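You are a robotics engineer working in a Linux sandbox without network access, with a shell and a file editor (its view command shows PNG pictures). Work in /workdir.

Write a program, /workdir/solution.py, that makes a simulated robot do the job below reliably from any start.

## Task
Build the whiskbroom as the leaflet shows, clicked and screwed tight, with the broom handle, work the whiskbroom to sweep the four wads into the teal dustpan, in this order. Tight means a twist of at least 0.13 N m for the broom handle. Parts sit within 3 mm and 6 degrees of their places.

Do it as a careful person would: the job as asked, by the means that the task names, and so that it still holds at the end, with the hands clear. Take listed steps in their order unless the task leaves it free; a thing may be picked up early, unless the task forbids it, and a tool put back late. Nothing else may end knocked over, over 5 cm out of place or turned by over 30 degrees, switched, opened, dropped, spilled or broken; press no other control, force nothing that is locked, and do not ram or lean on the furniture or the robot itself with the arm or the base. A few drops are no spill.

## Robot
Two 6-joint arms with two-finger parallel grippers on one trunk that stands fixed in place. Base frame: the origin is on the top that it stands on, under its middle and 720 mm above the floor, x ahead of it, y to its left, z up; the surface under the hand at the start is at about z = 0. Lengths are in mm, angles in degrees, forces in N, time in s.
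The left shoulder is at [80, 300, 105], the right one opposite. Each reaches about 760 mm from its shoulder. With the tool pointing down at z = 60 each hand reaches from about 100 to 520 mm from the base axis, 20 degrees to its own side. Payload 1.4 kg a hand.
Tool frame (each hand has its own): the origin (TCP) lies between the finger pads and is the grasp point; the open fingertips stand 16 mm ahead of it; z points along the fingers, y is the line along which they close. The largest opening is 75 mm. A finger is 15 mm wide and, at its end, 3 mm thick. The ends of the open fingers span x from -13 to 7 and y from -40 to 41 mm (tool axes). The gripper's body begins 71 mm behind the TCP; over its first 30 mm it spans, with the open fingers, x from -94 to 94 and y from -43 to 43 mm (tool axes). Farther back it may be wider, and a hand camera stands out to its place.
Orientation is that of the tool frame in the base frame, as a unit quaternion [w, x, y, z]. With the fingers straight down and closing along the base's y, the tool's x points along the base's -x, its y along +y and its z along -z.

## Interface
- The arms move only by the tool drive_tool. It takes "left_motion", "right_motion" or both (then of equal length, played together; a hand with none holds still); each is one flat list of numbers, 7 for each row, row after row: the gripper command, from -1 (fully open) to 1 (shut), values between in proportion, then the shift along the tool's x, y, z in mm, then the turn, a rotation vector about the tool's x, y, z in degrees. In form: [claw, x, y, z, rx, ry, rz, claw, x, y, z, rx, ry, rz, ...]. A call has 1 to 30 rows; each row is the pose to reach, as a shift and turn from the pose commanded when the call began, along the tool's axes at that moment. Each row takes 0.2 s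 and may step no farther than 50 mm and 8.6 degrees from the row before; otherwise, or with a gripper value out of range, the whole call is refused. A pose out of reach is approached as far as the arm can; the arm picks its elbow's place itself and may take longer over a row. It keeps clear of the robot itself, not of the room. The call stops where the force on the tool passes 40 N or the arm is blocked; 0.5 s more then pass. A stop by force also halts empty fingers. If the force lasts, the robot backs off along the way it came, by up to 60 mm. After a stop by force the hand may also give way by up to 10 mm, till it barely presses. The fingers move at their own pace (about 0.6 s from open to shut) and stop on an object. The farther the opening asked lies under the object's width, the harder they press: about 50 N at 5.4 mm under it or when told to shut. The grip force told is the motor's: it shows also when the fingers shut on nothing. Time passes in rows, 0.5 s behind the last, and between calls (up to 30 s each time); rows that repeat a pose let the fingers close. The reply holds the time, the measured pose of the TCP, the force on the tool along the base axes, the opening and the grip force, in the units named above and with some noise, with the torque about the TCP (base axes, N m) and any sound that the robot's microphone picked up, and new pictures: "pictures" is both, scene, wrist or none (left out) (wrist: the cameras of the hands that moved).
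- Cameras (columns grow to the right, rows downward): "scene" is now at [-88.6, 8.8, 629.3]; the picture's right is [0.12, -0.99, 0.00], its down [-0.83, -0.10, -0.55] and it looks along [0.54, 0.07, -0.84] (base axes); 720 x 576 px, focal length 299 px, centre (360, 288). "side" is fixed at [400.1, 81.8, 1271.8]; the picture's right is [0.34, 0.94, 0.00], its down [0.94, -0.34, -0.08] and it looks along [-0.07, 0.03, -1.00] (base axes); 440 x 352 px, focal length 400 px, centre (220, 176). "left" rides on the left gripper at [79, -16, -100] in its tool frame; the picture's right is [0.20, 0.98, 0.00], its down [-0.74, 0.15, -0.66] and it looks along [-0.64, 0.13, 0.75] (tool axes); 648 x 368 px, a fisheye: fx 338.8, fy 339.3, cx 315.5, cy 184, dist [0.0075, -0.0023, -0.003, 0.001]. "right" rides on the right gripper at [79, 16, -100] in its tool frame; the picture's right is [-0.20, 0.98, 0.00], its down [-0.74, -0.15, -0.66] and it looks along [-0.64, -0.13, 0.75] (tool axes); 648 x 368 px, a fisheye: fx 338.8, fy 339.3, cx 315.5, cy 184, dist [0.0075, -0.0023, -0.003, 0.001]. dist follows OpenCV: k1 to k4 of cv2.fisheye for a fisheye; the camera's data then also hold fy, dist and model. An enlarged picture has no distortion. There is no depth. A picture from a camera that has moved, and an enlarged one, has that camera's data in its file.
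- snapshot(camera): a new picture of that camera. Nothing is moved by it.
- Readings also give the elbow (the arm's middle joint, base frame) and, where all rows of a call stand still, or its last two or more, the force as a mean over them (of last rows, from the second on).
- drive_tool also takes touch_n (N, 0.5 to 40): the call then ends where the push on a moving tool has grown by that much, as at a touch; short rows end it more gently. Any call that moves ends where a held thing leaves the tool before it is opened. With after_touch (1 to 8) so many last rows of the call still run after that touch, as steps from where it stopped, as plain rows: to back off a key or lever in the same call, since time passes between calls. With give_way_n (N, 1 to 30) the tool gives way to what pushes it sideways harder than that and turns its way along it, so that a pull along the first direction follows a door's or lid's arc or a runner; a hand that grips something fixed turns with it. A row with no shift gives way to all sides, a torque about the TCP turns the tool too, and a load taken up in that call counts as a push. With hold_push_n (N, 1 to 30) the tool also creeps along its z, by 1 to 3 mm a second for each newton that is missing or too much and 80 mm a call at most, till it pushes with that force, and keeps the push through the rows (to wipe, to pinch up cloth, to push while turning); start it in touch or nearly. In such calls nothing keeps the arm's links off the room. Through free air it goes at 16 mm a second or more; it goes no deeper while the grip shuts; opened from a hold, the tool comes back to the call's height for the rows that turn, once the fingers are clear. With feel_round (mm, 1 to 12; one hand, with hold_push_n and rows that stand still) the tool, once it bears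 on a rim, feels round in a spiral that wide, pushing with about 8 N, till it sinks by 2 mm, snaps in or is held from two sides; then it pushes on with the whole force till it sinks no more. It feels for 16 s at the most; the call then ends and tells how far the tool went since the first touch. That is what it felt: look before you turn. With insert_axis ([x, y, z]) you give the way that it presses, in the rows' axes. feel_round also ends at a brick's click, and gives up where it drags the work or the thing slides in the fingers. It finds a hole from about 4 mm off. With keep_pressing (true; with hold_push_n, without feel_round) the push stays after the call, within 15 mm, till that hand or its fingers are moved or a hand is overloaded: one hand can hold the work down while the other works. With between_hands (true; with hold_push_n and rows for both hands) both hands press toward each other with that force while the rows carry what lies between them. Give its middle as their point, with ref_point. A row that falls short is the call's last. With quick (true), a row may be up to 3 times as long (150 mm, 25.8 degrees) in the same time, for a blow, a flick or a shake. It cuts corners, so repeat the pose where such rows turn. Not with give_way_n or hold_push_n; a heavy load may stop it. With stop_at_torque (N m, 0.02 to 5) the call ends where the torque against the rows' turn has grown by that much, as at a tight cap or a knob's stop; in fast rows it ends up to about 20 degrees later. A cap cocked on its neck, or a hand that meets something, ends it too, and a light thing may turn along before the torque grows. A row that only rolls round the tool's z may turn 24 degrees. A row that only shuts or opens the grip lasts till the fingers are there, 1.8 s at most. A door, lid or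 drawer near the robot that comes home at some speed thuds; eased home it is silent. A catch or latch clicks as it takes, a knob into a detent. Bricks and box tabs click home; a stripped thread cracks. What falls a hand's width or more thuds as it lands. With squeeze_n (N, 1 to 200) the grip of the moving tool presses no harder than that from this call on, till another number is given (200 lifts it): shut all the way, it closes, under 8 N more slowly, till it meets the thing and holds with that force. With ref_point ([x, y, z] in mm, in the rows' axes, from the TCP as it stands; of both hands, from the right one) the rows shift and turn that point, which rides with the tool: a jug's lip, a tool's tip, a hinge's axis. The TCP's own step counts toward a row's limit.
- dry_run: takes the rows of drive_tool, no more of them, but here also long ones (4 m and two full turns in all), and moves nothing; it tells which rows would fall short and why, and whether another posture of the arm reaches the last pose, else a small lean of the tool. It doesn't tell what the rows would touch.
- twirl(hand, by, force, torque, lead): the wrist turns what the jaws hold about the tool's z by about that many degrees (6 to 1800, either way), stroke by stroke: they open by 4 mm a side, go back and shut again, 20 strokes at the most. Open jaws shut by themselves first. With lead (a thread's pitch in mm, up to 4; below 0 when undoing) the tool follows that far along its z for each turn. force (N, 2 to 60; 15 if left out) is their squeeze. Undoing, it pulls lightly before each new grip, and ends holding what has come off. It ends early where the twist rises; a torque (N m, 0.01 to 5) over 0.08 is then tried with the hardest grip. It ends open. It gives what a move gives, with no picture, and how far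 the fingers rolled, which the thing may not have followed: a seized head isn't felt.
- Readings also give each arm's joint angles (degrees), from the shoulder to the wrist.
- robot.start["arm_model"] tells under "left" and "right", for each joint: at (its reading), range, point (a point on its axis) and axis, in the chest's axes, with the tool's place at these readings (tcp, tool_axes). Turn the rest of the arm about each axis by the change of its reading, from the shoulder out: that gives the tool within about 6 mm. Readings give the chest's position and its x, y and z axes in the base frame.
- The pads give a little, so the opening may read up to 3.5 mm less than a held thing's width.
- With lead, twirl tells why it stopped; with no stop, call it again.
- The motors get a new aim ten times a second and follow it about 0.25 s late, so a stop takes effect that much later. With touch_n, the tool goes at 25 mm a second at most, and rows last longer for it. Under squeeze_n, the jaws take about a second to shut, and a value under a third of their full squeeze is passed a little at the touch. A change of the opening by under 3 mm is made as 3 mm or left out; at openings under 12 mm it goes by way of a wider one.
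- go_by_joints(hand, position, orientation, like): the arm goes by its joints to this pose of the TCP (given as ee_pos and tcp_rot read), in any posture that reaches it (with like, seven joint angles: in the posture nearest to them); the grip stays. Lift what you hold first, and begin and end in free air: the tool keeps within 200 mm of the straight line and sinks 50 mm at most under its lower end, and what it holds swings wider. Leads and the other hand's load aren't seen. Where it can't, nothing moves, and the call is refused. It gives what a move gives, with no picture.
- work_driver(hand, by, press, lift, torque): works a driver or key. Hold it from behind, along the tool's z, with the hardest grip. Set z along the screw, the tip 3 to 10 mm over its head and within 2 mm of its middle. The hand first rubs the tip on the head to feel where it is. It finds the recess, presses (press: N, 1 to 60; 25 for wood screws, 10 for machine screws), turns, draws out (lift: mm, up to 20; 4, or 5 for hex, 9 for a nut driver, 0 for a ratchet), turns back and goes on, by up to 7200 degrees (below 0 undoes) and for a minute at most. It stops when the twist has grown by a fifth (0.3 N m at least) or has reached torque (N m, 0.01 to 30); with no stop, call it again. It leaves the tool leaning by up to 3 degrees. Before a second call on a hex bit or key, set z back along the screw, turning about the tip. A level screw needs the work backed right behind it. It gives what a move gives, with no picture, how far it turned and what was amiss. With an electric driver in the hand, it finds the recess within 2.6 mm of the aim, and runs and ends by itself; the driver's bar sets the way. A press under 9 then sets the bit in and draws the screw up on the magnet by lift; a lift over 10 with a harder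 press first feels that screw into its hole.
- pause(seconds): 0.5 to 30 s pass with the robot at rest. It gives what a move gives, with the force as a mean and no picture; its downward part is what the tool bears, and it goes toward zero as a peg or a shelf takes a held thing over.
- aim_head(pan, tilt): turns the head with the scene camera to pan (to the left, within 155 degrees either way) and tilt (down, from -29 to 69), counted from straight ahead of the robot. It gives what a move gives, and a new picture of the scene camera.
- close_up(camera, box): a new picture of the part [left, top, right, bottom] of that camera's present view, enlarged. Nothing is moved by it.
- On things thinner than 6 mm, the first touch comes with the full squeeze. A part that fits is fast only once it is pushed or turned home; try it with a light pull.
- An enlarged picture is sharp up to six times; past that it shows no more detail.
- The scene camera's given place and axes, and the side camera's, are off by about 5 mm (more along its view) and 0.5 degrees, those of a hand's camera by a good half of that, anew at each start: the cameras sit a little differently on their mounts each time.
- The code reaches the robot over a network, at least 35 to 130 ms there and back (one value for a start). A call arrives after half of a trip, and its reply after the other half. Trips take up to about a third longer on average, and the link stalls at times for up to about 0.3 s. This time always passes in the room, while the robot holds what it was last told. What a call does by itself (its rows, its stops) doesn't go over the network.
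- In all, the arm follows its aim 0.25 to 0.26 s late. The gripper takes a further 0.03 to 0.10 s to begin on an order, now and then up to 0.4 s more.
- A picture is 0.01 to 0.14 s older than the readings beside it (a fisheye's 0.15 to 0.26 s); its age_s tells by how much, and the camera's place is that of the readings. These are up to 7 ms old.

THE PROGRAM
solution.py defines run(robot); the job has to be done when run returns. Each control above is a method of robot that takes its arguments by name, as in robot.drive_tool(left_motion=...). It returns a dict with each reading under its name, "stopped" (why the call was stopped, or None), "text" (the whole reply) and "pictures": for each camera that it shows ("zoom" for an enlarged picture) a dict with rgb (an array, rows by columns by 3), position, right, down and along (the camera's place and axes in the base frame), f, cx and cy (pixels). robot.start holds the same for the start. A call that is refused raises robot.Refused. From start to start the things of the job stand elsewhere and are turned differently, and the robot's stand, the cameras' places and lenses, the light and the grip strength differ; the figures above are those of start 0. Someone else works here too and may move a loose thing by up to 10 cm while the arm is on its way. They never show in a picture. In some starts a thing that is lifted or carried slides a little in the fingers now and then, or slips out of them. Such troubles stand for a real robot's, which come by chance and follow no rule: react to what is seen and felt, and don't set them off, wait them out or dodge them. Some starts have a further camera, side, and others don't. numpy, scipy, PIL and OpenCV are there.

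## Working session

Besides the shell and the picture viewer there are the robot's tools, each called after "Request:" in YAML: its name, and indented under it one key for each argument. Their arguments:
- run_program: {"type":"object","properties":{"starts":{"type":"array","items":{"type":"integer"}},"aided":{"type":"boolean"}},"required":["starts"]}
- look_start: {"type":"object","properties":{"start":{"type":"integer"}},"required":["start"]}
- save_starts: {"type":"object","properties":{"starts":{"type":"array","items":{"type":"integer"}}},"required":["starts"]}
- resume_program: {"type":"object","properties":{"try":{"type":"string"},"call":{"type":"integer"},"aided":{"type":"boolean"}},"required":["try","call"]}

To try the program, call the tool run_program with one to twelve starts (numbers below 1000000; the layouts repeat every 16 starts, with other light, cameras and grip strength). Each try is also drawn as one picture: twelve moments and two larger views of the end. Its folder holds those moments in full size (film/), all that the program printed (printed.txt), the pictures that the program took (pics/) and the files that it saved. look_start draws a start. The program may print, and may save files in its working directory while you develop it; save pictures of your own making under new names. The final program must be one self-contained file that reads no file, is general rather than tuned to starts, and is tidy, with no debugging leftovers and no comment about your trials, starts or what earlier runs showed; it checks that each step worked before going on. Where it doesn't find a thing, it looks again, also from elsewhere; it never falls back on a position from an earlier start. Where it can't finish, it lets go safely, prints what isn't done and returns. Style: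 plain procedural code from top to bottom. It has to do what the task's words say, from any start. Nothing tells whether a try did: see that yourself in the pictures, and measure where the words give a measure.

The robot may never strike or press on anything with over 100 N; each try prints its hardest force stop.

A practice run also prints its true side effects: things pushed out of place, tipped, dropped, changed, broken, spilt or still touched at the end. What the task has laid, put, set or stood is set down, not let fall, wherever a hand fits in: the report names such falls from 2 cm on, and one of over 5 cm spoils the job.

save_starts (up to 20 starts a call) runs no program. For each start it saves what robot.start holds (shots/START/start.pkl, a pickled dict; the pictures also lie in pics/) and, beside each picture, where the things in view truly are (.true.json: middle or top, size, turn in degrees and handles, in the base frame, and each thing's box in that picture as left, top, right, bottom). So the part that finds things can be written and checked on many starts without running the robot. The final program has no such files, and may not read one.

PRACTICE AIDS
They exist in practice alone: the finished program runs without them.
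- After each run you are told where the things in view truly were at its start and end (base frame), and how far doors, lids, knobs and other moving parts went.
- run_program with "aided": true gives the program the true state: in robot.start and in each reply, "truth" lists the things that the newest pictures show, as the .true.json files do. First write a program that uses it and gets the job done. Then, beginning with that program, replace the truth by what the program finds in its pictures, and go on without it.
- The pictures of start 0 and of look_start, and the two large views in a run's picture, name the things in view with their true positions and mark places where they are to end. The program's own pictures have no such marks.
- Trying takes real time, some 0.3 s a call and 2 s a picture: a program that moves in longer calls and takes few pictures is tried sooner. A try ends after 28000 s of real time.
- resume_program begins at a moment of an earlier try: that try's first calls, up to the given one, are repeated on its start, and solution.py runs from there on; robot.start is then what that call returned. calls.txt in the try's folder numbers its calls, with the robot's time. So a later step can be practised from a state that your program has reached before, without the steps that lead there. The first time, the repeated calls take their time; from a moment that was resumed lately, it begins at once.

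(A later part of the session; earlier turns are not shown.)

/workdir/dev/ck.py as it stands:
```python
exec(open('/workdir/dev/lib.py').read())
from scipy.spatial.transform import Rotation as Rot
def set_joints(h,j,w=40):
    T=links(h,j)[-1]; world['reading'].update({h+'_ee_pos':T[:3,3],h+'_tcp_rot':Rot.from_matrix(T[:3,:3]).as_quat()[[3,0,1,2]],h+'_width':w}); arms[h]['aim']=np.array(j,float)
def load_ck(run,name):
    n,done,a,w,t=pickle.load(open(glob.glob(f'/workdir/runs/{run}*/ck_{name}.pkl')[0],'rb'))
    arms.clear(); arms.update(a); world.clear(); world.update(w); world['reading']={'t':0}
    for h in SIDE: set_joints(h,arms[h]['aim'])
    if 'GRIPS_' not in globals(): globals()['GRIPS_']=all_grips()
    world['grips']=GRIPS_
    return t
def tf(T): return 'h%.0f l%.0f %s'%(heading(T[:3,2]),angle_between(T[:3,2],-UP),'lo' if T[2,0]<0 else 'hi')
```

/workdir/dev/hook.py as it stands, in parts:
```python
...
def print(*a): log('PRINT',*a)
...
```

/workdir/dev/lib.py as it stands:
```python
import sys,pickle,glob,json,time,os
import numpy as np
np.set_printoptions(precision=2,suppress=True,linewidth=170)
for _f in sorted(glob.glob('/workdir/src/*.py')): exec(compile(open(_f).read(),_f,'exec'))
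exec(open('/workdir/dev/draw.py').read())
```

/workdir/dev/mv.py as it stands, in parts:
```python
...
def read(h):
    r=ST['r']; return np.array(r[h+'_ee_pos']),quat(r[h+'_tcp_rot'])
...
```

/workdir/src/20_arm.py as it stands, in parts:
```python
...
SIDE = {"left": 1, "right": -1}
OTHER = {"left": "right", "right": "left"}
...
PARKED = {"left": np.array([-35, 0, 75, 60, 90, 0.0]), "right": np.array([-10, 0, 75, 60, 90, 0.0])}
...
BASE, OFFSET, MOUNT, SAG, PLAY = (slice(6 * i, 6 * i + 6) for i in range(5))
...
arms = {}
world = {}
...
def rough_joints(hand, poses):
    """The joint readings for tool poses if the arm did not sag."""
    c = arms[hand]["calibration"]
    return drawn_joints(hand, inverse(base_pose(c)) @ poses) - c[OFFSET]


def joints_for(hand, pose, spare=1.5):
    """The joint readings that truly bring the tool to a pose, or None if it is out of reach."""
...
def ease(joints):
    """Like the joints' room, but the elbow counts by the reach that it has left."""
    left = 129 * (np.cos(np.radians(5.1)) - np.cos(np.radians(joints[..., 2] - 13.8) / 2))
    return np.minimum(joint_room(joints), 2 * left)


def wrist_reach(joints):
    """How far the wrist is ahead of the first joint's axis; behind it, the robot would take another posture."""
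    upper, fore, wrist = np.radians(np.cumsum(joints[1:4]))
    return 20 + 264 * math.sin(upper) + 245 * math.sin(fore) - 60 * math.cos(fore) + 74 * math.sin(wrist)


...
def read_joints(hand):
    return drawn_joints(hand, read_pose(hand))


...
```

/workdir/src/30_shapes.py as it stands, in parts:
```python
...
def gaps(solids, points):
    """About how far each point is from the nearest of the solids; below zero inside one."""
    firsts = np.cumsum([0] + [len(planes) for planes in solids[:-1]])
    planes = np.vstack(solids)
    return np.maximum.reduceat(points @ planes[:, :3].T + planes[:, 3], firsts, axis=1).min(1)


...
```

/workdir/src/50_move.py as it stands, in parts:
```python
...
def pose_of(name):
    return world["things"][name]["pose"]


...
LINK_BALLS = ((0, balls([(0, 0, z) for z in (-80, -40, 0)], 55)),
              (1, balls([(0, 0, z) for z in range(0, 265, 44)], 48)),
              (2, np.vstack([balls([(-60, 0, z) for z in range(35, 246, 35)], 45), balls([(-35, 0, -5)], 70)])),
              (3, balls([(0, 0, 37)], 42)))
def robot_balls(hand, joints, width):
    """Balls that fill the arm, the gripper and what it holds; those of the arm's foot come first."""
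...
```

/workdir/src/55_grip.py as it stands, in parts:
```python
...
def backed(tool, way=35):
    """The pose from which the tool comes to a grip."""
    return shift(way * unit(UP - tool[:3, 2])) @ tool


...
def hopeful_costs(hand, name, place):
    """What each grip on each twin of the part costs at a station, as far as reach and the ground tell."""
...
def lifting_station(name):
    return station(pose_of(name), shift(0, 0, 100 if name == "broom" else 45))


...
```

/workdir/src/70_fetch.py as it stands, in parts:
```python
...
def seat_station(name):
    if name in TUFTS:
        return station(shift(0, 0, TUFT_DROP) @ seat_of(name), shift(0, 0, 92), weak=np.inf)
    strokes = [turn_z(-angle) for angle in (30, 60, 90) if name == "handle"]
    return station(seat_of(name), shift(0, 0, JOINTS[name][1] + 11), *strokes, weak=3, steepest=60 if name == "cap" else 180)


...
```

Request:
run_program:
  starts: [160,161,162,165,166,167,169,173]
  aided: true

```text
start 160: the program ran to its end; ended at 1340 s after 711 calls; force stops 0; side effects: none; picture: runs/037_start160/film.png
truly, at the start (base frame, mm): bristle bar middle [395.0, 41.0, 95.0], turned -92.0 degrees; broom collar middle [467.0, -158.0, 6.0], turned -95.0 degrees; grip sleeve middle [232.0, -142.0, 33.0], turned 127.0 degrees; bristle tuft middle [362.0, 317.0, 58.0], turned -92.0 degrees; bristle tuft middle [361.0, 257.0, 58.0], turned -92.0 degrees; bristle tuft middle [359.0, 197.0, 58.0], turned -92.0 degrees; bristle tuft middle [252.0, 320.0, 58.0], turned -92.0 degrees; bristle tuft middle [251.0, 260.0, 58.0], turned -92.0 degrees; bristle tuft middle [249.0, 200.0, 58.0], turned -92.0 degrees; broom shoulder middle [374.0, -171.0, 47.0], turned -92.0 degrees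; broom handle middle [294.0, -146.0, 67.0], turned -92.0 degrees; hanging cap middle [268.0, -225.0, 22.0], turned 65.0 degrees; teal dustpan middle [491.0, 615.0, 32.0], turned -93.0 degrees; orange tissue wad middle [304.0, 438.0, 13.0], turned 167.0 degrees; small yellow t-shirt middle [606.0, 229.0, 32.0], its own corners (two of the hem, then the upper outer ends) [[527.0, 225.0, 1.0], [599.0, 233.0, 1.0], [655.0, 131.0, 1.0], [551.0, 306.0, 1.0]], the middle of its top edge [690.0, 206.0, 5.0], 21% lying open; whiskbroom leaflet middle [601.0, -145.0, 133.0], turned -88.0 degrees
truly, at the end (base frame, mm): bristle bar middle [213.0, -20.0, 25.0], turned -33.0 degrees; broom collar middle [248.0, 36.0, 23.0], turned -33.0 degrees; grip sleeve middle [296.0, 111.0, 22.0], turned -29.0 degrees; bristle tuft middle [143.0, -11.0, 26.0], turned -33.0 degrees; bristle tuft middle [164.0, -25.0, 25.0], turned -33.0 degrees; bristle tuft middle [185.0, -39.0, 25.0], turned -33.0 degrees; bristle tuft middle [250.0, -80.0, 25.0], turned -33.0 degrees; bristle tuft middle [228.0, -66.0, 25.0], turned -33.0 degrees; bristle tuft middle [207.0, -53.0, 25.0], turned -33.0 degrees; broom shoulder middle [236.0, 17.0, 24.0], turned -33.0 degrees; broom handle middle [282.0, 89.0, 23.0], turned 147.0 degrees; hanging cap middle [317.0, 143.0, 21.0], turned 147.0 degrees; teal dustpan middle [505.0, 485.0, 32.0], turned 179.0 degrees; green tissue wad middle [458.0, 514.0, 17.0], turned 11.0 degrees; purple tissue wad middle [456.0, 544.0, 18.0], turned 29.0 degrees; red tissue wad middle [452.0, 471.0, 17.0], turned 49.0 degrees

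start 161: the program ran to its end; ended at 1376 s after 698 calls; force stops 0; side effects: none; picture: runs/037_start161/film.png
truly, at the start (base frame, mm): bristle bar middle [392.0, 36.0, 95.0], turned -89.0 degrees; broom collar middle [246.0, -154.0, 15.0], turned -104.0 degrees; grip sleeve middle [458.0, -228.0, 24.0], turned -178.0 degrees; bristle tuft middle [348.0, 311.0, 58.0], turned -89.0 degrees; bristle tuft middle [349.0, 251.0, 58.0], turned -89.0 degrees; bristle tuft middle [350.0, 191.0, 58.0], turned -89.0 degrees; bristle tuft middle [238.0, 309.0, 58.0], turned -89.0 degrees; bristle tuft middle [239.0, 249.0, 58.0], turned -89.0 degrees; bristle tuft middle [240.0, 189.0, 58.0], turned -89.0 degrees; broom shoulder middle [381.0, -177.0, 47.0], turned -89.0 degrees; broom handle middle [300.0, -155.0, 67.0], turned -89.0 degrees; hanging cap middle [253.0, -307.0, 13.0], turned -16.0 degrees; teal dustpan middle [514.0, 498.0, 32.0], turned -180.0 degrees; orange tissue wad middle [340.0, 446.0, 13.0], turned 157.0 degrees; red tissue wad middle [263.0, 437.0, 13.0], turned 15.0 degrees; small yellow t-shirt middle [606.0, 229.0, 32.0], its own corners (two of the hem, then the upper outer ends) [[527.0, 225.0, 1.0], [599.0, 233.0, 1.0], [655.0, 131.0, 1.0], [551.0, 306.0, 1.0]], the middle of its top edge [690.0, 206.0, 5.0], 21% lying open
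truly, at the end (base frame, mm): bristle bar middle [213.0, -33.0, 24.0], turned -30.0 degrees; broom collar middle [245.0, 24.0, 23.0], turned -30.0 degrees; grip sleeve middle [289.0, 102.0, 22.0], turned 51.0 degrees; bristle tuft middle [142.0, -28.0, 25.0], turned -30.0 degrees; bristle tuft middle [164.0, -41.0, 25.0], turned -30.0 degrees; bristle tuft middle [187.0, -53.0, 25.0], turned -30.0 degrees; bristle tuft middle [253.0, -91.0, 25.0], turned -30.0 degrees; bristle tuft middle [231.0, -78.0, 25.0], turned -30.0 degrees; bristle tuft middle [209.0, -66.0, 25.0], turned -30.0 degrees; broom shoulder middle [234.0, 5.0, 24.0], turned -30.0 degrees; broom handle middle [276.0, 80.0, 22.0], turned 150.0 degrees; hanging cap middle [308.0, 135.0, 21.0], turned 150.0 degrees; teal dustpan middle [514.0, 498.0, 32.0], turned -180.0 degrees; green tissue wad middle [466.0, 527.0, 17.0], turned 11.0 degrees; purple tissue wad middle [470.0, 559.0, 18.0], turned 71.0 degrees; orange tissue wad middle [472.0, 482.0, 17.0], turned -150.0 degrees

start 162: the program ran to its end; ended at 1133 s after 590 calls; force stops 0; side effects: none; picture: runs/037_start162/film.png
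truly, at the start (base frame, mm): bristle bar middle [365.0, 40.0, 95.0], turned -90.0 degrees; broom collar middle [418.0, -165.0, 6.0], turned -141.0 degrees; grip sleeve middle [197.0, -178.0, 33.0], turned -138.0 degrees; bristle tuft middle [325.0, 315.0, 58.0], turned -90.0 degrees; bristle tuft middle [325.0, 255.0, 58.0], turned -90.0 degrees; bristle tuft middle [325.0, 195.0, 58.0], turned -90.0 degrees; bristle tuft middle [215.0, 315.0, 58.0], turned -90.0 degrees; bristle tuft middle [215.0, 255.0, 58.0], turned -90.0 degrees; bristle tuft middle [215.0, 195.0, 58.0], turned -90.0 degrees; broom shoulder middle [350.0, -173.0, 47.0], turned -90.0 degrees; broom handle middle [270.0, -150.0, 67.0], turned -90.0 degrees; hanging cap middle [335.0, -289.0, 13.0], turned -55.0 degrees; teal dustpan middle [466.0, 480.0, 32.0], turned 176.0 degrees; small yellow t-shirt middle [556.0, 229.0, 32.0], its own corners (two of the hem, then the upper outer ends) [[477.0, 225.0, 1.0], [549.0, 233.0, 1.0], [605.0, 131.0, 1.0], [501.0, 306.0, 1.0]], the middle of its top edge [640.0, 206.0, 5.0], 21% lying open; whiskbroom leaflet middle [553.0, -160.0, 133.0], turned -90.0 degrees; orange tissue wad middle [273.0, 424.0, 13.0], turned 143.0 degrees
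truly, at the end (base frame, mm): bristle bar middle [364.0, 40.0, 95.0], turned -90.0 degrees; broom collar middle [418.0, -165.0, 6.0], turned -141.0 degrees; grip sleeve middle [197.0, -178.0, 33.0], turned -138.0 degrees; bristle tuft middle [325.0, 315.0, 58.0], turned -90.0 degrees; bristle tuft middle [325.0, 255.0, 58.0], turned -90.0 degrees; bristle tuft middle [325.0, 195.0, 58.0], turned -90.0 degrees; bristle tuft middle [215.0, 315.0, 58.0], turned -90.0 degrees; bristle tuft middle [364.0, 2.0, 65.0], turned -90.0 degrees; bristle tuft middle [364.0, 28.0, 65.0], turned -90.0 degrees; broom shoulder middle [350.0, -173.0, 47.0], turned -90.0 degrees; broom handle middle [270.0, -150.0, 67.0], turned -90.0 degrees; hanging cap middle [335.0, -289.0, 13.0], turned -55.0 degrees; teal dustpan middle [466.0, 480.0, 32.0], turned 176.0 degrees; purple tissue wad middle [266.0, 515.0, 14.0], turned 6.0 degrees; orange tissue wad middle [273.0, 424.0, 13.0], turned 143.0 degrees; whiskbroom leaflet middle [553.0, -160.0, 133.0], turned -90.0 degrees

start 165: the program ran to its end; ended at 1271 s after 667 calls; force stops 0; side effects: none; picture: runs/037_start165/film.png
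truly, at the start (base frame, mm): bristle bar middle [415.0, 40.0, 95.0], turned -90.0 degrees; broom collar middle [279.0, -319.0, 6.0], turned -38.0 degrees; grip sleeve middle [293.0, -205.0, 33.0], turned -38.0 degrees; bristle tuft middle [375.0, 315.0, 58.0], turned -90.0 degrees; bristle tuft middle [375.0, 255.0, 58.0], turned -90.0 degrees; bristle tuft middle [375.0, 195.0, 58.0], turned -90.0 degrees; bristle tuft middle [265.0, 315.0, 58.0], turned -90.0 degrees; bristle tuft middle [265.0, 255.0, 58.0], turned -90.0 degrees; bristle tuft middle [265.0, 195.0, 58.0], turned -90.0 degrees; broom shoulder middle [392.0, -272.0, 22.0], turned -101.0 degrees; broom handle middle [320.0, -150.0, 67.0], turned -90.0 degrees; hanging cap middle [231.0, -193.0, 22.0], turned -112.0 degrees; teal dustpan middle [518.0, 480.0, 32.0], turned 173.0 degrees; orange tissue wad middle [313.0, 439.0, 13.0], turned 169.0 degrees; whiskbroom leaflet middle [572.0, -154.0, 133.0], turned -88.0 degrees; red tissue wad middle [243.0, 432.0, 13.0], turned 4.0 degrees
truly, at the end (base frame, mm): bristle bar middle [234.0, -27.0, 24.0], turned -30.0 degrees; broom collar middle [268.0, 30.0, 23.0], turned 152.0 degrees; grip sleeve middle [312.0, 108.0, 22.0], turned 152.0 degrees; bristle tuft middle [163.0, -20.0, 25.0], turned -30.0 degrees; bristle tuft middle [185.0, -33.0, 25.0], turned -30.0 degrees; bristle tuft middle [207.0, -46.0, 25.0], turned -30.0 degrees; bristle tuft middle [273.0, -85.0, 25.0], turned -30.0 degrees; bristle tuft middle [251.0, -72.0, 25.0], turned -30.0 degrees; bristle tuft middle [229.0, -59.0, 25.0], turned -30.0 degrees; broom shoulder middle [256.0, 12.0, 24.0], turned 150.0 degrees; broom handle middle [299.0, 85.0, 22.0], turned 149.0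 degrees; hanging cap middle [332.0, 140.0, 21.0], turned -30.0 degrees; teal dustpan middle [525.0, 481.0, 32.0], turned 175.0 degrees; green tissue wad middle [476.0, 493.0, 17.0], turned 5.0 degrees; purple tissue wad middle [481.0, 524.0, 16.0], turned 89.0 degrees; red tissue wad middle [470.0, 439.0, 17.0], turned -4.0 degrees

start 166: the program ran to its end; ended at 776 s after 447 calls; force stops 0; side effects: none; picture: runs/037_start166/film.png
truly, at the start (base frame, mm): bristle bar middle [402.0, 38.0, 95.0], turned -89.0 degrees; broom collar middle [236.0, -156.0, 15.0], turned -89.0 degrees; grip sleeve middle [340.0, -225.0, 33.0], turned -168.0 degrees; bristle tuft middle [357.0, 312.0, 58.0], turned -89.0 degrees; bristle tuft middle [358.0, 252.0, 58.0], turned -89.0 degrees; bristle tuft middle [359.0, 192.0, 58.0], turned -89.0 degrees; bristle tuft middle [247.0, 310.0, 58.0], turned -89.0 degrees; bristle tuft middle [248.0, 250.0, 58.0], turned -89.0 degrees; bristle tuft middle [249.0, 190.0, 58.0], turned -89.0 degrees; broom shoulder middle [235.0, -283.0, 15.0], turned -169.0 degrees; broom handle middle [311.0, -154.0, 67.0], turned -89.0 degrees; hanging cap middle [406.0, -138.0, 22.0], turned -139.0 degrees; teal dustpan middle [531.0, 523.0, 32.0], turned -165.0 degrees; orange tissue wad middle [338.0, 445.0, 13.0], turned 174.0 degrees; red tissue wad middle [247.0, 420.0, 13.0], turned 9.0 degrees; whiskbroom leaflet middle [601.0, -188.0, 133.0], turned -91.0 degrees
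truly, at the end (base frame, mm): bristle bar middle [402.0, 38.0, 95.0], turned -89.0 degrees; broom collar middle [237.0, -156.0, 15.0], turned -89.0 degrees; grip sleeve middle [340.0, -225.0, 33.0], turned -168.0 degrees; bristle tuft middle [401.0, 102.0, 65.0], turned -89.0 degrees; bristle tuft middle [401.0, 76.0, 65.0], turned -89.0 degrees; bristle tuft middle [402.0, 51.0, 65.0], turned -88.0 degrees; bristle tuft middle [403.0, -26.0, 65.0], turned -89.0 degrees; bristle tuft middle [403.0, 0.0, 65.0], turned -88.0 degrees; bristle tuft middle [402.0, 25.0, 65.0], turned -89.0 degrees; broom shoulder middle [235.0, -283.0, 15.0], turned -169.0 degrees; broom handle middle [312.0, -154.0, 67.0], turned -89.0 degrees; hanging cap middle [406.0, -138.0, 22.0], turned -139.0 degrees; teal dustpan middle [531.0, 523.0, 32.0], turned -165.0 degrees; purple tissue wad middle [337.0, 527.0, 14.0], turned -17.0 degrees; orange tissue wad middle [338.0, 445.0, 13.0], turned 174.0 degrees; green tissue wad middle [250.0, 524.0, 13.0], turned -5.0 degrees

start 167: the program ran to its end; ended at 1250 s after 631 calls; force stops 0; side effects: none; picture: runs/037_start167/film.png
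truly, at the start (base frame, mm): bristle bar middle [415.0, 40.0, 95.0], turned -90.0 degrees; broom collar middle [420.0, -303.0, 6.0], turned -69.0 degrees; grip sleeve middle [226.0, -138.0, 33.0], turned -157.0 degrees; bristle tuft middle [375.0, 315.0, 58.0], turned -90.0 degrees; bristle tuft middle [375.0, 255.0, 58.0], turned -90.0 degrees; bristle tuft middle [375.0, 195.0, 58.0], turned -90.0 degrees; bristle tuft middle [265.0, 315.0, 58.0], turned -90.0 degrees; bristle tuft middle [265.0, 255.0, 58.0], turned -90.0 degrees; bristle tuft middle [265.0, 195.0, 58.0], turned -90.0 degrees; broom shoulder middle [400.0, -173.0, 47.0], turned -90.0 degrees; broom handle middle [320.0, -150.0, 67.0], turned -90.0 degrees; hanging cap middle [304.0, -274.0, 17.0], turned -15.0 degrees; teal dustpan middle [518.0, 494.0, 32.0], turned 165.0 degrees; orange tissue wad middle [326.0, 440.0, 13.0], turned 163.0 degrees; small yellow t-shirt middle [606.0, 229.0, 32.0], its own corners (two of the hem, then the upper outer ends) [[527.0, 225.0, 1.0], [599.0, 233.0, 1.0], [655.0, 131.0, 1.0], [551.0, 306.0, 1.0]], the middle of its top edge [690.0, 206.0, 5.0], 21% lying open; red tissue wad middle [251.0, 443.0, 13.0], turned 13.0 degrees
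truly, at the end (base frame, mm): bristle bar middle [232.0, -26.0, 24.0], turned -30.0 degrees; broom collar middle [266.0, 30.0, 23.0], turned -30.0 degrees; grip sleeve middle [311.0, 108.0, 24.0], turned -30.0 degrees; bristle tuft middle [162.0, -20.0, 24.0], turned -30.0 degrees; bristle tuft middle [184.0, -33.0, 24.0], turned -30.0 degrees; bristle tuft middle [206.0, -46.0, 24.0], turned -30.0 degrees; bristle tuft middle [272.0, -85.0, 24.0], turned -30.0 degrees; bristle tuft middle [250.0, -72.0, 24.0], turned -30.0 degrees; bristle tuft middle [228.0, -59.0, 24.0], turned -30.0 degrees; broom shoulder middle [255.0, 12.0, 24.0], turned -30.0 degrees; broom handle middle [298.0, 85.0, 24.0], turned 150.0 degrees; hanging cap middle [330.0, 140.0, 24.0], turned 150.0 degrees; teal dustpan middle [518.0, 494.0, 32.0], turned 165.0 degrees; green tissue wad middle [476.0, 483.0, 18.0], turned 68.0 degrees; purple tissue wad middle [494.0, 536.0, 18.0], turned -47.0 degrees; red tissue wad middle [495.0, 504.0, 16.0], turned -48.0 degrees

start 169: the program ran to its end; ended at 1370 s after 702 calls; force stops 0; side effects: none; picture: runs/037_start169/film.png
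truly, at the start (base frame, mm): bristle bar middle [415.0, 40.0, 95.0], turned -90.0 degrees; broom collar middle [343.0, -339.0, 6.0], turned 71.0 degrees; grip sleeve middle [294.0, -259.0, 33.0], turned -36.0 degrees; bristle tuft middle [375.0, 315.0, 58.0], turned -90.0 degrees; bristle tuft middle [375.0, 255.0, 58.0], turned -90.0 degrees; bristle tuft middle [375.0, 195.0, 58.0], turned -90.0 degrees; bristle tuft middle [265.0, 315.0, 58.0], turned -90.0 degrees; bristle tuft middle [265.0, 255.0, 58.0], turned -90.0 degrees; bristle tuft middle [265.0, 195.0, 58.0], turned -90.0 degrees; broom shoulder middle [400.0, -173.0, 47.0], turned -90.0 degrees; broom handle middle [320.0, -150.0, 67.0], turned -90.0 degrees; hanging cap middle [474.0, -138.0, 12.0], turned -96.0 degrees; teal dustpan middle [518.0, 479.0, 32.0], turned 178.0 degrees; orange tissue wad middle [316.0, 443.0, 13.0], turned 171.0 degrees; small yellow t-shirt middle [606.0, 229.0, 32.0], its own corners (two of the hem, then the upper outer ends) [[527.0, 225.0, 1.0], [599.0, 233.0, 1.0], [655.0, 131.0, 1.0], [551.0, 306.0, 1.0]], the middle of its top edge [690.0, 206.0, 5.0], 21% lying open; red tissue wad middle [233.0, 428.0, 13.0], turned 6.0 degrees
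truly, at the end (base frame, mm): bristle bar middle [235.0, -25.0, 24.0], turned -30.0 degrees; broom collar middle [268.0, 32.0, 23.0], turned 149.0 degrees; grip sleeve middle [314.0, 109.0, 22.0], turned -31.0 degrees; bristle tuft middle [165.0, -19.0, 24.0], turned -30.0 degrees; bristle tuft middle [187.0, -32.0, 24.0], turned -30.0 degrees; bristle tuft middle [209.0, -45.0, 25.0], turned -30.0 degrees; bristle tuft middle [275.0, -84.0, 25.0], turned -30.0 degrees; bristle tuft middle [253.0, -71.0, 25.0], turned -30.0 degrees; bristle tuft middle [231.0, -58.0, 25.0], turned -30.0 degrees; broom shoulder middle [257.0, 13.0, 24.0], turned -30.0 degrees; broom handle middle [301.0, 86.0, 22.0], turned 149.0 degrees; hanging cap middle [333.0, 142.0, 21.0], turned 150.0 degrees; teal dustpan middle [518.0, 479.0, 32.0], turned 178.0 degrees; green tissue wad middle [475.0, 502.0, 18.0], turned 51.0 degrees; purple tissue wad middle [479.0, 538.0, 18.0], turned -13.0 degrees; orange tissue wad middle [476.0, 453.0, 17.0], turned -154.0 degrees

start 173: the program ran to its end; ended at 1532 s after 807 calls; force stops 0; side effects: none; picture: runs/037_start173/film.png
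truly, at the start (base frame, mm): bristle bar middle [465.0, -10.0, 95.0], turned -90.0 degrees; broom collar middle [346.0, -377.0, 6.0], turned 123.0 degrees; grip sleeve middle [429.0, -397.0, 24.0], turned -169.0 degrees; bristle tuft middle [425.0, 264.0, 58.0], turned -92.0 degrees; bristle tuft middle [425.0, 205.0, 58.0], turned -90.0 degrees; bristle tuft middle [425.0, 145.0, 58.0], turned -90.0 degrees; bristle tuft middle [315.0, 265.0, 58.0], turned -90.0 degrees; bristle tuft middle [315.0, 205.0, 58.0], turned -90.0 degrees; bristle tuft middle [315.0, 145.0, 58.0], turned -90.0 degrees; broom shoulder middle [441.0, -255.0, 23.0], turned -84.0 degrees; broom handle middle [370.0, -200.0, 67.0], turned -90.0 degrees; hanging cap middle [284.0, -343.0, 13.0], turned 120.0 degrees; teal dustpan middle [527.0, 507.0, 32.0], turned -85.0 degrees; orange tissue wad middle [376.0, 391.0, 13.0], turned 151.0 degrees; red tissue wad middle [296.0, 389.0, 13.0], turned 11.0 degrees; purple tissue wad middle [363.0, 477.0, 14.0], turned -3.0 degrees
truly, at the end (base frame, mm): bristle bar middle [298.0, -75.0, 25.0], turned -32.0 degrees; broom collar middle [332.0, -19.0, 24.0], turned -30.0 degrees; grip sleeve middle [379.0, 57.0, 22.0], turned -31.0 degrees; bristle tuft middle [227.0, -68.0, 25.0], turned -32.0 degrees; bristle tuft middle [249.0, -81.0, 25.0], turned -32.0 degrees; bristle tuft middle [271.0, -95.0, 25.0], turned -32.0 degrees; bristle tuft middle [336.0, -135.0, 25.0], turned -32.0 degrees; bristle tuft middle [314.0, -121.0, 25.0], turned -32.0 degrees; bristle tuft middle [293.0, -108.0, 25.0], turned -32.0 degrees; broom shoulder middle [321.0, -38.0, 24.0], turned 148.0 degrees; broom handle middle [365.0, 35.0, 23.0], turned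 148.0 degrees; hanging cap middle [399.0, 89.0, 21.0], turned 148.0 degrees; teal dustpan middle [563.0, 465.0, 32.0], turned 180.0 degrees; whiskbroom leaflet middle [624.0, -237.0, 133.0], turned -87.0 degrees; green tissue wad middle [523.0, 513.0, 17.0], turned 8.0 degrees; purple tissue wad middle [527.0, 475.0, 18.0], turned -69.0 degrees
```

```bash
cd /workdir; for r in runs/037*; do echo == $r; grep "PRINT\|GAVE\|ALL DONE\|STOP\|Trace\|Error\|CHECKPOINT cap\|search\|put_aside" $r/log.txt | cut -c1-200; done
```

```text
== runs/037_start160
[142 t=270 cpu=55] PRINT the tuft 3 is not where it was seen
[615 t=1151 cpu=141] CHECKPOINT cap 430 MB 01:30
[698 t=1317 cpu=157] put_aside left None
[708 t=1332 cpu=160] ALL DONE
== runs/037_start161
[639 t=1239 cpu=128] CHECKPOINT cap 422 MB 01:32
[685 t=1350 cpu=141] put_aside left None
[695 t=1367 cpu=143] ALL DONE
== runs/037_start162
[140 t=267 cpu=47] PRINT neither hand found a way to take the tuft 3
[244 t=431 cpu=97] PRINT the tuft 3 was not found
[311 t=570 cpu=132] search tuft 3 
[312 t=579 cpu=133] PRINT neither hand found a way to take the tuft 3
[327 t=602 cpu=142] search tuft 3 
[328 t=612 cpu=143] PRINT neither hand found a way to take the tuft 3
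[436 t=818 cpu=203] PRINT the tuft 3 was not found
[538 t=1020 cpu=268] PRINT the tuft 3 was not found
[586 t=1119 cpu=303] search tuft 3 
[587 t=1129 cpu=304] PRINT neither hand found a way to take the tuft 3
[587 t=1129 cpu=304] GAVE UP giving up after seven attempts
== runs/037_start165
[603 t=1139 cpu=123] CHECKPOINT cap 432 MB 01:30
[653 t=1247 cpu=136] put_aside left None
[664 t=1263 cpu=138] ALL DONE
== runs/037_start166
[352 t=617 cpu=82] PRINT neither hand found a way to take the shoulder
[366 t=635 cpu=86] search shoulder 
[367 t=643 cpu=87] PRINT neither hand found a way to take the shoulder
[381 t=665 cpu=91] search shoulder 
[382 t=671 cpu=91] PRINT neither hand found a way to take the shoulder
[397 t=689 cpu=95] search shoulder 
[398 t=697 cpu=96] PRINT neither hand found a way to take the shoulder
[412 t=716 cpu=100] search shoulder 
[413 t=723 cpu=101] PRINT neither hand found a way to take the shoulder
[428 t=742 cpu=105] search shoulder 
[429 t=748 cpu=106] PRINT neither hand found a way to take the shoulder
[444 t=767 cpu=110] search shoulder 
[445 t=774 cpu=111] PRINT neither hand found a way to take the shoulder
[445 t=774 cpu=111] GAVE UP giving up after seven attempts
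== runs/037_start167
[561 t=1082 cpu=109] CHECKPOINT cap 423 MB 01:28
[617 t=1224 cpu=125] put_aside left None
[628 t=1242 cpu=127] ALL DONE
== runs/037_start169
[65 t=145 cpu=49] search cap 
[584 t=1118 cpu=132] PRINT the right arm does not reach that far
[588 t=1127 cpu=132] PRINT the right arm does not reach that far
[599 t=1148 cpu=133] put_aside right None
[646 t=1236 cpu=143] CHECKPOINT cap 422 MB 01:33
[689 t=1347 cpu=153] put_aside left None
[699 t=1362 cpu=154] ALL DONE
== runs/037_start173
[303 t=556 cpu=81] STOP stopped in row 7 (right hand): the held thing left the tool; the commanded pose is now the measured one [array([  6., -13., 137.,   8.,  89.,   2.])]
[303 t=556 cpu=81] PRINT the right arm did not get through: stopped in row 7 (right hand): the held thing left the tool; the commanded pose is now the measured one
[320 t=580 cpu=85] search shoulder 
[419 t=764 cpu=101] PRINT the fingers missed the collar: they shut to 0.0 mm
[432 t=785 cpu=103] PRINT the collar is not where it was seen
[448 t=812 cpu=109] search collar 
[643 t=1228 cpu=140] PRINT the right arm found no clear way
[655 t=1251 cpu=147] PRINT the right arm found no clear way
[707 t=1341 cpu=161] CHECKPOINT cap 420 MB 01:34
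[793 t=1509 cpu=176] put_aside left None
[804 t=1524 cpu=178] ALL DONE
```

```bash
cd /workdir; cat > dev/s4.py <<'E'
# why no plan: s4 RUN ck name
exec(open('dev/ck.py').read())
def terms(hand,joints,but,width):
    own=robot_balls(hand,joints,width); other=robot_balls(OTHER[hand],read_joints(OTHER[hand]),40); other=np.vstack([other[other[:,3]>0],other[other[:,3]==0][::12]+(0,0,0,8)])
    foot,ac=10,sum(len(g) for _,g in LINK_BALLS); gb=lambda a,b:(cdist(a[:,:3],b[:,:3])-a[:,3:]-b[:,3]).min(); free,cam=own[foot:],own[ac:ac+1]
    T={n:(gaps(t['planes'],free[:,:3])-free[:,3]).min() for n,t in world['things'].items() if n not in but}
    T.update(arms=gb(own,other)-40,links=gb(own[:ac],other[:ac])-58,wrist=wrist_reach(joints)-55,camfoot=gb(cam,own[:foot]),handfoot=gb(own[ac+1:],own[:foot])-10,camarm=gb(cam,own[foot:ac])+15)
    k=min(T,key=T.get); return k,round(T[k])
if __name__=='__main__':
  load_ck(sys.argv[1],sys.argv[2]); name=sys.argv[3]
  for h in SIDE: set_joints(h,PARKED[h],40)
  ways=world['grips'][name]; print(pose_of(name).round(2))
  for hand in SIDE:
    here=lifting_station(name); goal=seat_station(name)
    for label,place in(('here',here),('goal',goal)):
        A=hopeful_costs(hand,name,place); out=[]
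        for k in np.argsort(A,axis=None)[:int(sys.argv[4])]:
            t,g=np.unravel_index(k,A.shape)
            if np.isinf(A[t,g]): break
            tool=place['pose']@ways['twins'][t]@ways['tools'][g]; w=ways['widths'][g]
            js=[joints_for(hand,p) for p in [tool,backed(tool)]+[m@tool for m in place['moves']]]
            out.append('%s w%.0f %.1f %s'%(tf(tool),w,A[t,g],[None if j is None else terms(hand,j,(name,'table','mat'),w+15) for j in js]))
        print(hand,label,np.isfinite(A).sum()); print('\n'.join(out))
E
python dev/s4.py 037_start162 tuft2 "tuft 3" 7 | cut -c1-170;  python dev/s4.py 037_start166 tuft6 shoulder 8 | cut -c1-170
```

```text
[[   1.     0.     0.  -150. ]
 [   0.     1.     0.   275. ]
 [   0.     0.     1.     9.3]
 [   0.     0.     0.     1. ]]
left here 50
h0 l36 lo w24 1.3 [('camfoot', -39), ('camfoot', -15), ('camfoot', -3)]
h0 l39 lo w24 1.3 [('camfoot', -43), ('camfoot', -21), ('camfoot', -9)]
h0 l33 lo w24 1.3 [('camfoot', -35), ('camfoot', -11), ('camfoot', -1)]
h0 l36 lo w24 1.3 [('camfoot', -38), ('camfoot', -13), ('camfoot', -3)]
h0 l39 lo w24 1.3 [('camfoot', -42), ('camfoot', -18), ('camfoot', -7)]
h0 l30 lo w24 1.3 [('camfoot', -30), ('camfoot', -9), ('camfoot', 1)]
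h0 l33 lo w24 1.3 [('camfoot', -34), ('camfoot', -11), ('camfoot', -1)]
left goal 85
h-90 l48 lo w18 2.1 [('tuft 2', 14), ('tuft 2', 36), ('tuft 2', 96)]
h-90 l45 lo w18 2.1 [('tuft 2', 13), ('tuft 2', 36), ('tuft 2', 96)]
h-90 l48 lo w18 2.1 [('tuft 2', 13), ('tuft 2', 38), ('tuft 1', 98)]
h-90 l45 lo w18 2.1 [('tuft 2', 13), ('tuft 2', 38), ('tuft 1', 98)]
h-90 l51 lo w18 2.1 [('bar', 13), ('tuft 2', 35), ('tuft 2', 96)]
h-90 l51 lo w18 2.1 [('tuft 2', 14), ('tuft 2', 37), ('tuft 1', 98)]
h-90 l42 lo w18 2.1 [('tuft 2', 13), ('tuft 2', 37), ('tuft 2', 96)]
right here 10
h90 l60 lo w18 2.1 [('arms', 1), ('arms', 3), ('arms', 1)]
h90 l60 lo w18 2.2 [('arms', 1), ('arms', 2), ('arms', 1)]
h90 l63 lo w18 2.2 [('arms', 2), ('arms', 4), ('arms', 2)]
h90 l63 lo w18 2.4 [('arms', 2), ('arms', 3), ('arms', 2)]
h90 l57 lo w18 2.4 [('arms', 0), ('arms', 1), ('arms', 0)]
h90 l57 lo w18 2.5 [('arms', -1), ('arms', 1), ('arms', -1)]
h90 l66 lo w18 3.0 [('arms', 3), ('arms', 6), ('arms', 4)]
right goal 86
h0 l51 lo w24 2.0 [('tuft 2', 4), ('tuft 2', 35), ('tuft 1', 96)]
h0 l48 lo w24 2.0 [('tuft 2', 4), ('tuft 2', 36), ('room', 93)]
h0 l51 lo w24 2.1 [('tuft 2', 6), ('tuft 2', 37), ('room', 95)]
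h0 l48 lo w24 2.1 [('tuft 2', 6), ('tuft 2', 38), ('room', 93)]
h0 l54 lo w24 2.1 [('tuft 2', 4), ('tuft 2', 35), ('room', 89)]
h0 l45 lo w24 2.1 [('tuft 2', 4), ('tuft 2', 36), ('room', 89)]
h0 l54 lo w24 2.1 [('tuft 2', 6), ('tuft 2', 37), ('room', 88)]
[[   0.01   -0.99   -0.16 -167.59]
 [  -0.04   -0.16    0.99 -354.79]
 [  -1.      0.     -0.04   17.22]
 [   0.      0.      0.      1.  ]]
left here 0

left goal 316
h-90 l33 lo w30 1.8 [('tuft 1', 18), ('tuft 1', 43), ('tuft 1', 34)]
h-90 l36 lo w30 1.8 [('tuft 1', 18), ('tuft 1', 43), ('tuft 1', 34)]
h-90 l30 lo w30 1.8 [('tuft 1', 18), ('tuft 1', 44), ('tuft 1', 34)]
h-90 l39 lo w30 1.9 [('tuft 1', 18), ('tuft 1', 43), ('tuft 1', 34)]
h-90 l42 lo w30 1.9 [('tuft 1', 18), ('tuft 1', 43), ('tuft 1', 34)]
h-90 l27 lo w30 1.9 [('tuft 1', 18), ('tuft 1', 44), ('tuft 1', 34)]
h-90 l45 lo w30 1.9 [('tuft 1', 18), ('tuft 1', 42), ('tuft 1', 34)]
h-90 l48 lo w30 2.0 [('tuft 1', 18), ('tuft 1', 42), ('tuft 1', 35)]
right here 0

right goal 254
h90 l48 lo w30 2.0 [('tuft 1', 18), ('tuft 1', 42), ('tuft 1', 34)]
h90 l45 lo w30 2.0 [('tuft 1', 18), ('tuft 1', 42), ('tuft 1', 34)]
h90 l51 lo w30 2.0 [('tuft 1', 18), ('tuft 1', 42), ('tuft 1', 35)]
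h90 l54 lo w30 2.0 [('tuft 1', 18), ('tuft 1', 42), ('bar', 35)]
h90 l42 lo w30 2.0 [('tuft 1', 18), ('tuft 1', 43), ('tuft 1', 34)]
h90 l57 lo w30 2.1 [('tuft 1', 18), ('posts', 40), ('posts', 31)]
h90 l39 lo w30 2.1 [('tuft 1', 18), ('tuft 1', 43), ('tuft 1', 34)]
h90 l60 lo w30 2.2 [('tuft 1', 18), ('posts', 40), ('posts', 24)]
```

```bash
cd /workdir; python - <<'E'
exec(open('dev/ck.py').read())
load_ck('037_start166','tuft6'); name='shoulder'; hand='right'
for h in SIDE: set_joints(h,PARKED[h],40)
ways=world['grips'][name]; place=lifting_station(name)
tools = place["pose"] @ ways["twins"][:, None] @ ways["tools"]
J=rough_joints(hand,tools); lean=np.degrees(np.arccos(-tools[...,2,2])); lvl=np.abs(tools[...,2,1])
for t,g in zip(*np.nonzero((lvl<0.15)&(lean<50))):
    print(tf(tools[t,g]),ways['widths'][g],J[t,g].round(),ease(J[t,g]).round(1),tools[t,g][:3,3].round())
print(arms[hand]['calibration'][OFFSET],arms[hand]['calibration'][BASE])
E
```

```text
h-81 l47 hi 10 [ 55.  23. 129.  64. 123. -33.] 23.6 [-180. -283.   19.]
h-81 l44 hi 10 [ 54.  20. 131.  63. 122. -35.] 25.0 [-180. -283.   20.]
h-81 l41 hi 10 [ 54.  17. 132.  62. 120. -37.] 26.2 [-180. -283.   20.]
h-81 l38 hi 10 [ 53.  14. 133.  61. 119. -39.] 27.4 [-179. -283.   20.]
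h-81 l35 hi 10 [ 51.  11. 134.  60. 117. -42.] 28.5 [-179. -284.   20.]
h-81 l32 hi 10 [ 50.   9. 135.  59. 116. -44.] 29.5 [-179. -284.   20.]
h-81 l29 hi 10 [ 49.   6. 135.  58. 114. -46.] 30.4 [-179. -284.   21.]
h-81 l26 hi 10 [ 47.   3. 136.  57. 112. -48.] 31.2 [-179. -285.   21.]
h-81 l23 hi 10 [ 46.   1. 137.  56. 110. -51.] 32.0 [-179. -285.   21.]
h-81 l20 hi 10 [ 44.  -2. 138.  55. 108. -53.] 32.6 [-179. -285.   21.]
h-81 l17 hi 10 [ 42.  -4. 139.  55. 106. -55.] 33.2 [-179. -286.   21.]
h-81 l14 hi 10 [ 40.  -6. 139.  54. 104. -57.] 33.7 [-179. -286.   21.]
h-81 l11 hi 10 [ 38.  -8. 140.  54. 101. -60.] 34.0 [-179. -286.   21.]
h-81 l8 hi 10 [ 36. -10. 140.  54.  99. -62.] 34.3 [-179. -287.   21.]
h-81 l5 hi 10 [ 33. -12. 141.  53.  96. -65.] 34.3 [-179. -287.   22.]
h-83 l2 hi 10 [ 31. -13. 141.  53.  94. -67.] 33.9 [-179. -287.   22.]
h105 l1 lo 10 [ 28. -15. 141.  53.  91. -70.] 33.5 [-179. -288.   22.]
h101 l4 lo 10 [ 26. -16. 142.  53.  88. -73.] 33.2 [-179. -288.   22.]
h100 l7 lo 10 [ 23. -16. 142.  54.  85. -76.] 33.0 [-179. -289.   22.]
h100 l10 lo 10 [ 20. -17. 142.  54.  82. -78.] 32.9 [-179. -289.   21.]
h100 l13 lo 10 [ 17. -17. 142.  54.  79. -81.] 32.8 [-178. -289.   21.]
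h100 l16 lo 10 [ 14. -17. 142.  55.  76. -84.] 32.8 [-178. -290.   21.]
h100 l19 lo 10 [ 11. -17. 142.  56.  73. -87.] 30.5 [-178. -290.   21.]
h100 l22 lo 10 [  8. -16. 142.  56.  70. -91.] 27.3 [-178. -290.   21.]
h100 l25 lo 10 [  5. -15. 142.  57.  67. -94.] 23.9 [-178. -291.   21.]
h100 l28 lo 10 [  2. -14. 141.  58.  65. -97.] 20.5 [-178. -291.   21.]
h100 l31 lo 10 [  -1.  -13.  141.   59.   62. -101.] 17.0 [-178. -291.   21.]
h100 l34 lo 10 [  -4.  -11.  141.   61.   60. -105.] 13.4 [-178. -292.   20.]
h-81 l14 lo 10 [ 15. -16. 142.  56. 106.  97.] 20.8 [-179. -286.   21.]
h-81 l17 lo 10 [ 18. -16. 141.  57. 109. 100.] 17.7 [-179. -286.   21.]
h-81 l20 lo 10 [ 21. -15. 141.  58. 112. 104.] 14.4 [-179. -285.   21.]
h-81 l23 lo 10 [ 24. -14. 140.  59. 114. 107.] 11.1 [-179. -285.   21.]
h-81 l26 lo 10 [ 27. -12. 140.  61. 117. 110.] 7.8 [-179. -285.   21.]
h-81 l29 lo 10 [ 30. -11. 139.  62. 119. 114.] 4.4 [-179. -284.   21.]
h-81 l32 lo 10 [ 32.  -9. 139.  63. 121. 117.] 0.9 [-179. -284.   20.]
h-81 l35 lo 10 [ 35.  -7. 138.  65. 123. 121.] -2.6 [-179. -284.   20.]
h-81 l38 lo 10 [ 37.  -4. 137.  67. 125. 124.] -6.1 [-179. -283.   20.]
h-81 l41 lo 10 [ 39.  -2. 136.  68. 127. 128.] -9.7 [-180. -283.   20.]
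h-81 l44 lo 10 [ 41.   1. 135.  70. 129. 131.] -13.2 [-180. -283.   20.]
h-81 l47 lo 10 [ 43.   3. 134.  72. 130. 135.] -16.8 [-180. -283.   19.]
[ 0.    0.66  0.16 -0.29 -2.22 -2.95] [-398.6   -28.35   -1.22   -0.15   -1.18   -1.8 ]
```

```bash
cd /workdir; grep -n -B4 -A9 "is not where" runs/037_start160/log.txt | cut -c1-200;  grep -n -B3 -A12 "does not reach" runs/037_start169/log.txt | cut -c1-200
```

```text
38-[134 t=250 cpu=52] push left True
39-[136 t=253 cpu=52] CHECKPOINT tuft 2 403 MB 01:08
40-[138 t=262 cpu=55] plan_move right tuft 3 ('h90 l57 lo', np.float64(18.0), array([  0., -64.,  35.]), np.True_)
41-[138 t=262 cpu=55] plan_move right tuft 3 ('h90 l57 lo', np.float64(18.0), array([  0., -64.,  35.]), np.True_)
42:[142 t=270 cpu=55] PRINT the tuft 3 is not where it was seen
43-[143 t=271 cpu=55] get_clear left None
44-[144 t=272 cpu=55] get_clear right None
45-[145 t=278 cpu=56] plan_move right tuft 3 ('h90 l57 lo', np.float64(18.0), array([  0., -64.,  35.]), np.True_)
46-[154 t=294 cpu=60] best_pose tuft 3 (array([-150.2,  275. ,    9.3]), 'tilt', 0, 'yaw', 0, np.float64(0.69))
47-[154 t=294 cpu=60] plan_move right tuft 3 ('h90 l57 lo', np.float64(18.0), array([  0., -64.,  35.]), np.True_)
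48-[162 t=312 cpu=60] settle 2 [ 0.2  0.1 -2. ] [ 0.   0.4 -0. ]
49-[163 t=313 cpu=60] take right tuft 3 [0.0, 17.1]
50-[175 t=340 cpu=65] check_hold [ 0.2  0.6  0.1  0.1 -0.1  0.3] at [  3.  -64.3 125.5] share 0.77 [0.71, 0.8]
51-[179 t=349 cpu=65] settle 3 [0.1 0.1 0.4] [-0.1  0.  -0.3]
164-[573 t=1096 cpu=129] settle 1 [-0.5  0.2 -0.3] [-0.3  0.  -0.1]
165-[574 t=1097 cpu=129] take right cap [0.0, 23.1]
166-[584 t=1118 cpu=132] check_hold [ 0.2 -1.9 -1.1 -0.3 -0.3 -0.4] at [  2.6  -3.9 292.8] share 0.78 [0.74, 0.83]
167:[584 t=1118 cpu=132] PRINT the right arm does not reach that far
168-[585 t=1121 cpu=132] get_clear left None
169-[587 t=1123 cpu=132] get_clear right None
170:[588 t=1127 cpu=132] PRINT the right arm does not reach that far
171-[589 t=1128 cpu=132] get_clear left None
172-[591 t=1129 cpu=132] get_clear right None
173-[595 t=1142 cpu=133] check_hold [-0.7  1.1 -0.5  0.4  0.5  0. ] at [-131.8  -24.4   41.8] share 0.84 [-1.0]
174-[599 t=1148 cpu=133] set_down right 
175-[599 t=1148 cpu=133] put_aside right None
176-[600 t=1155 cpu=133] plan_move right cap ('h128 l28 lo', np.int64(25), array([  0.,   0., 275.]), np.True_)
177-[609 t=1170 cpu=140] best_pose cap (array([-131.6,  -27.8,   21.8]), 'tilt', 89, 'yaw', -154, np.float64(0.82))
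178-[609 t=1170 cpu=140] plan_move right cap ('h128 l29 lo', np.int64(25), array([  0.,   0., 275.]), np.True_)
179-[616 t=1184 cpu=140] settle 2 [-0.6 -0.  -1. ] [-0.4 -0.1 -0.2]
180-[617 t=1185 cpu=140] take right cap [0.0, 23.8]
181-[627 t=1205 cpu=142] check_hold [-0.1  0.1 -1.3  1.1  0.4  0.4] at [  2.7  -1.3 290.3] share 0.85 [0.91, 0.73]
182-[632 t=1216 cpu=142] settle 4 [-0.9 -0.6 -1. ] [-0.1 -0.2  0.2]
```

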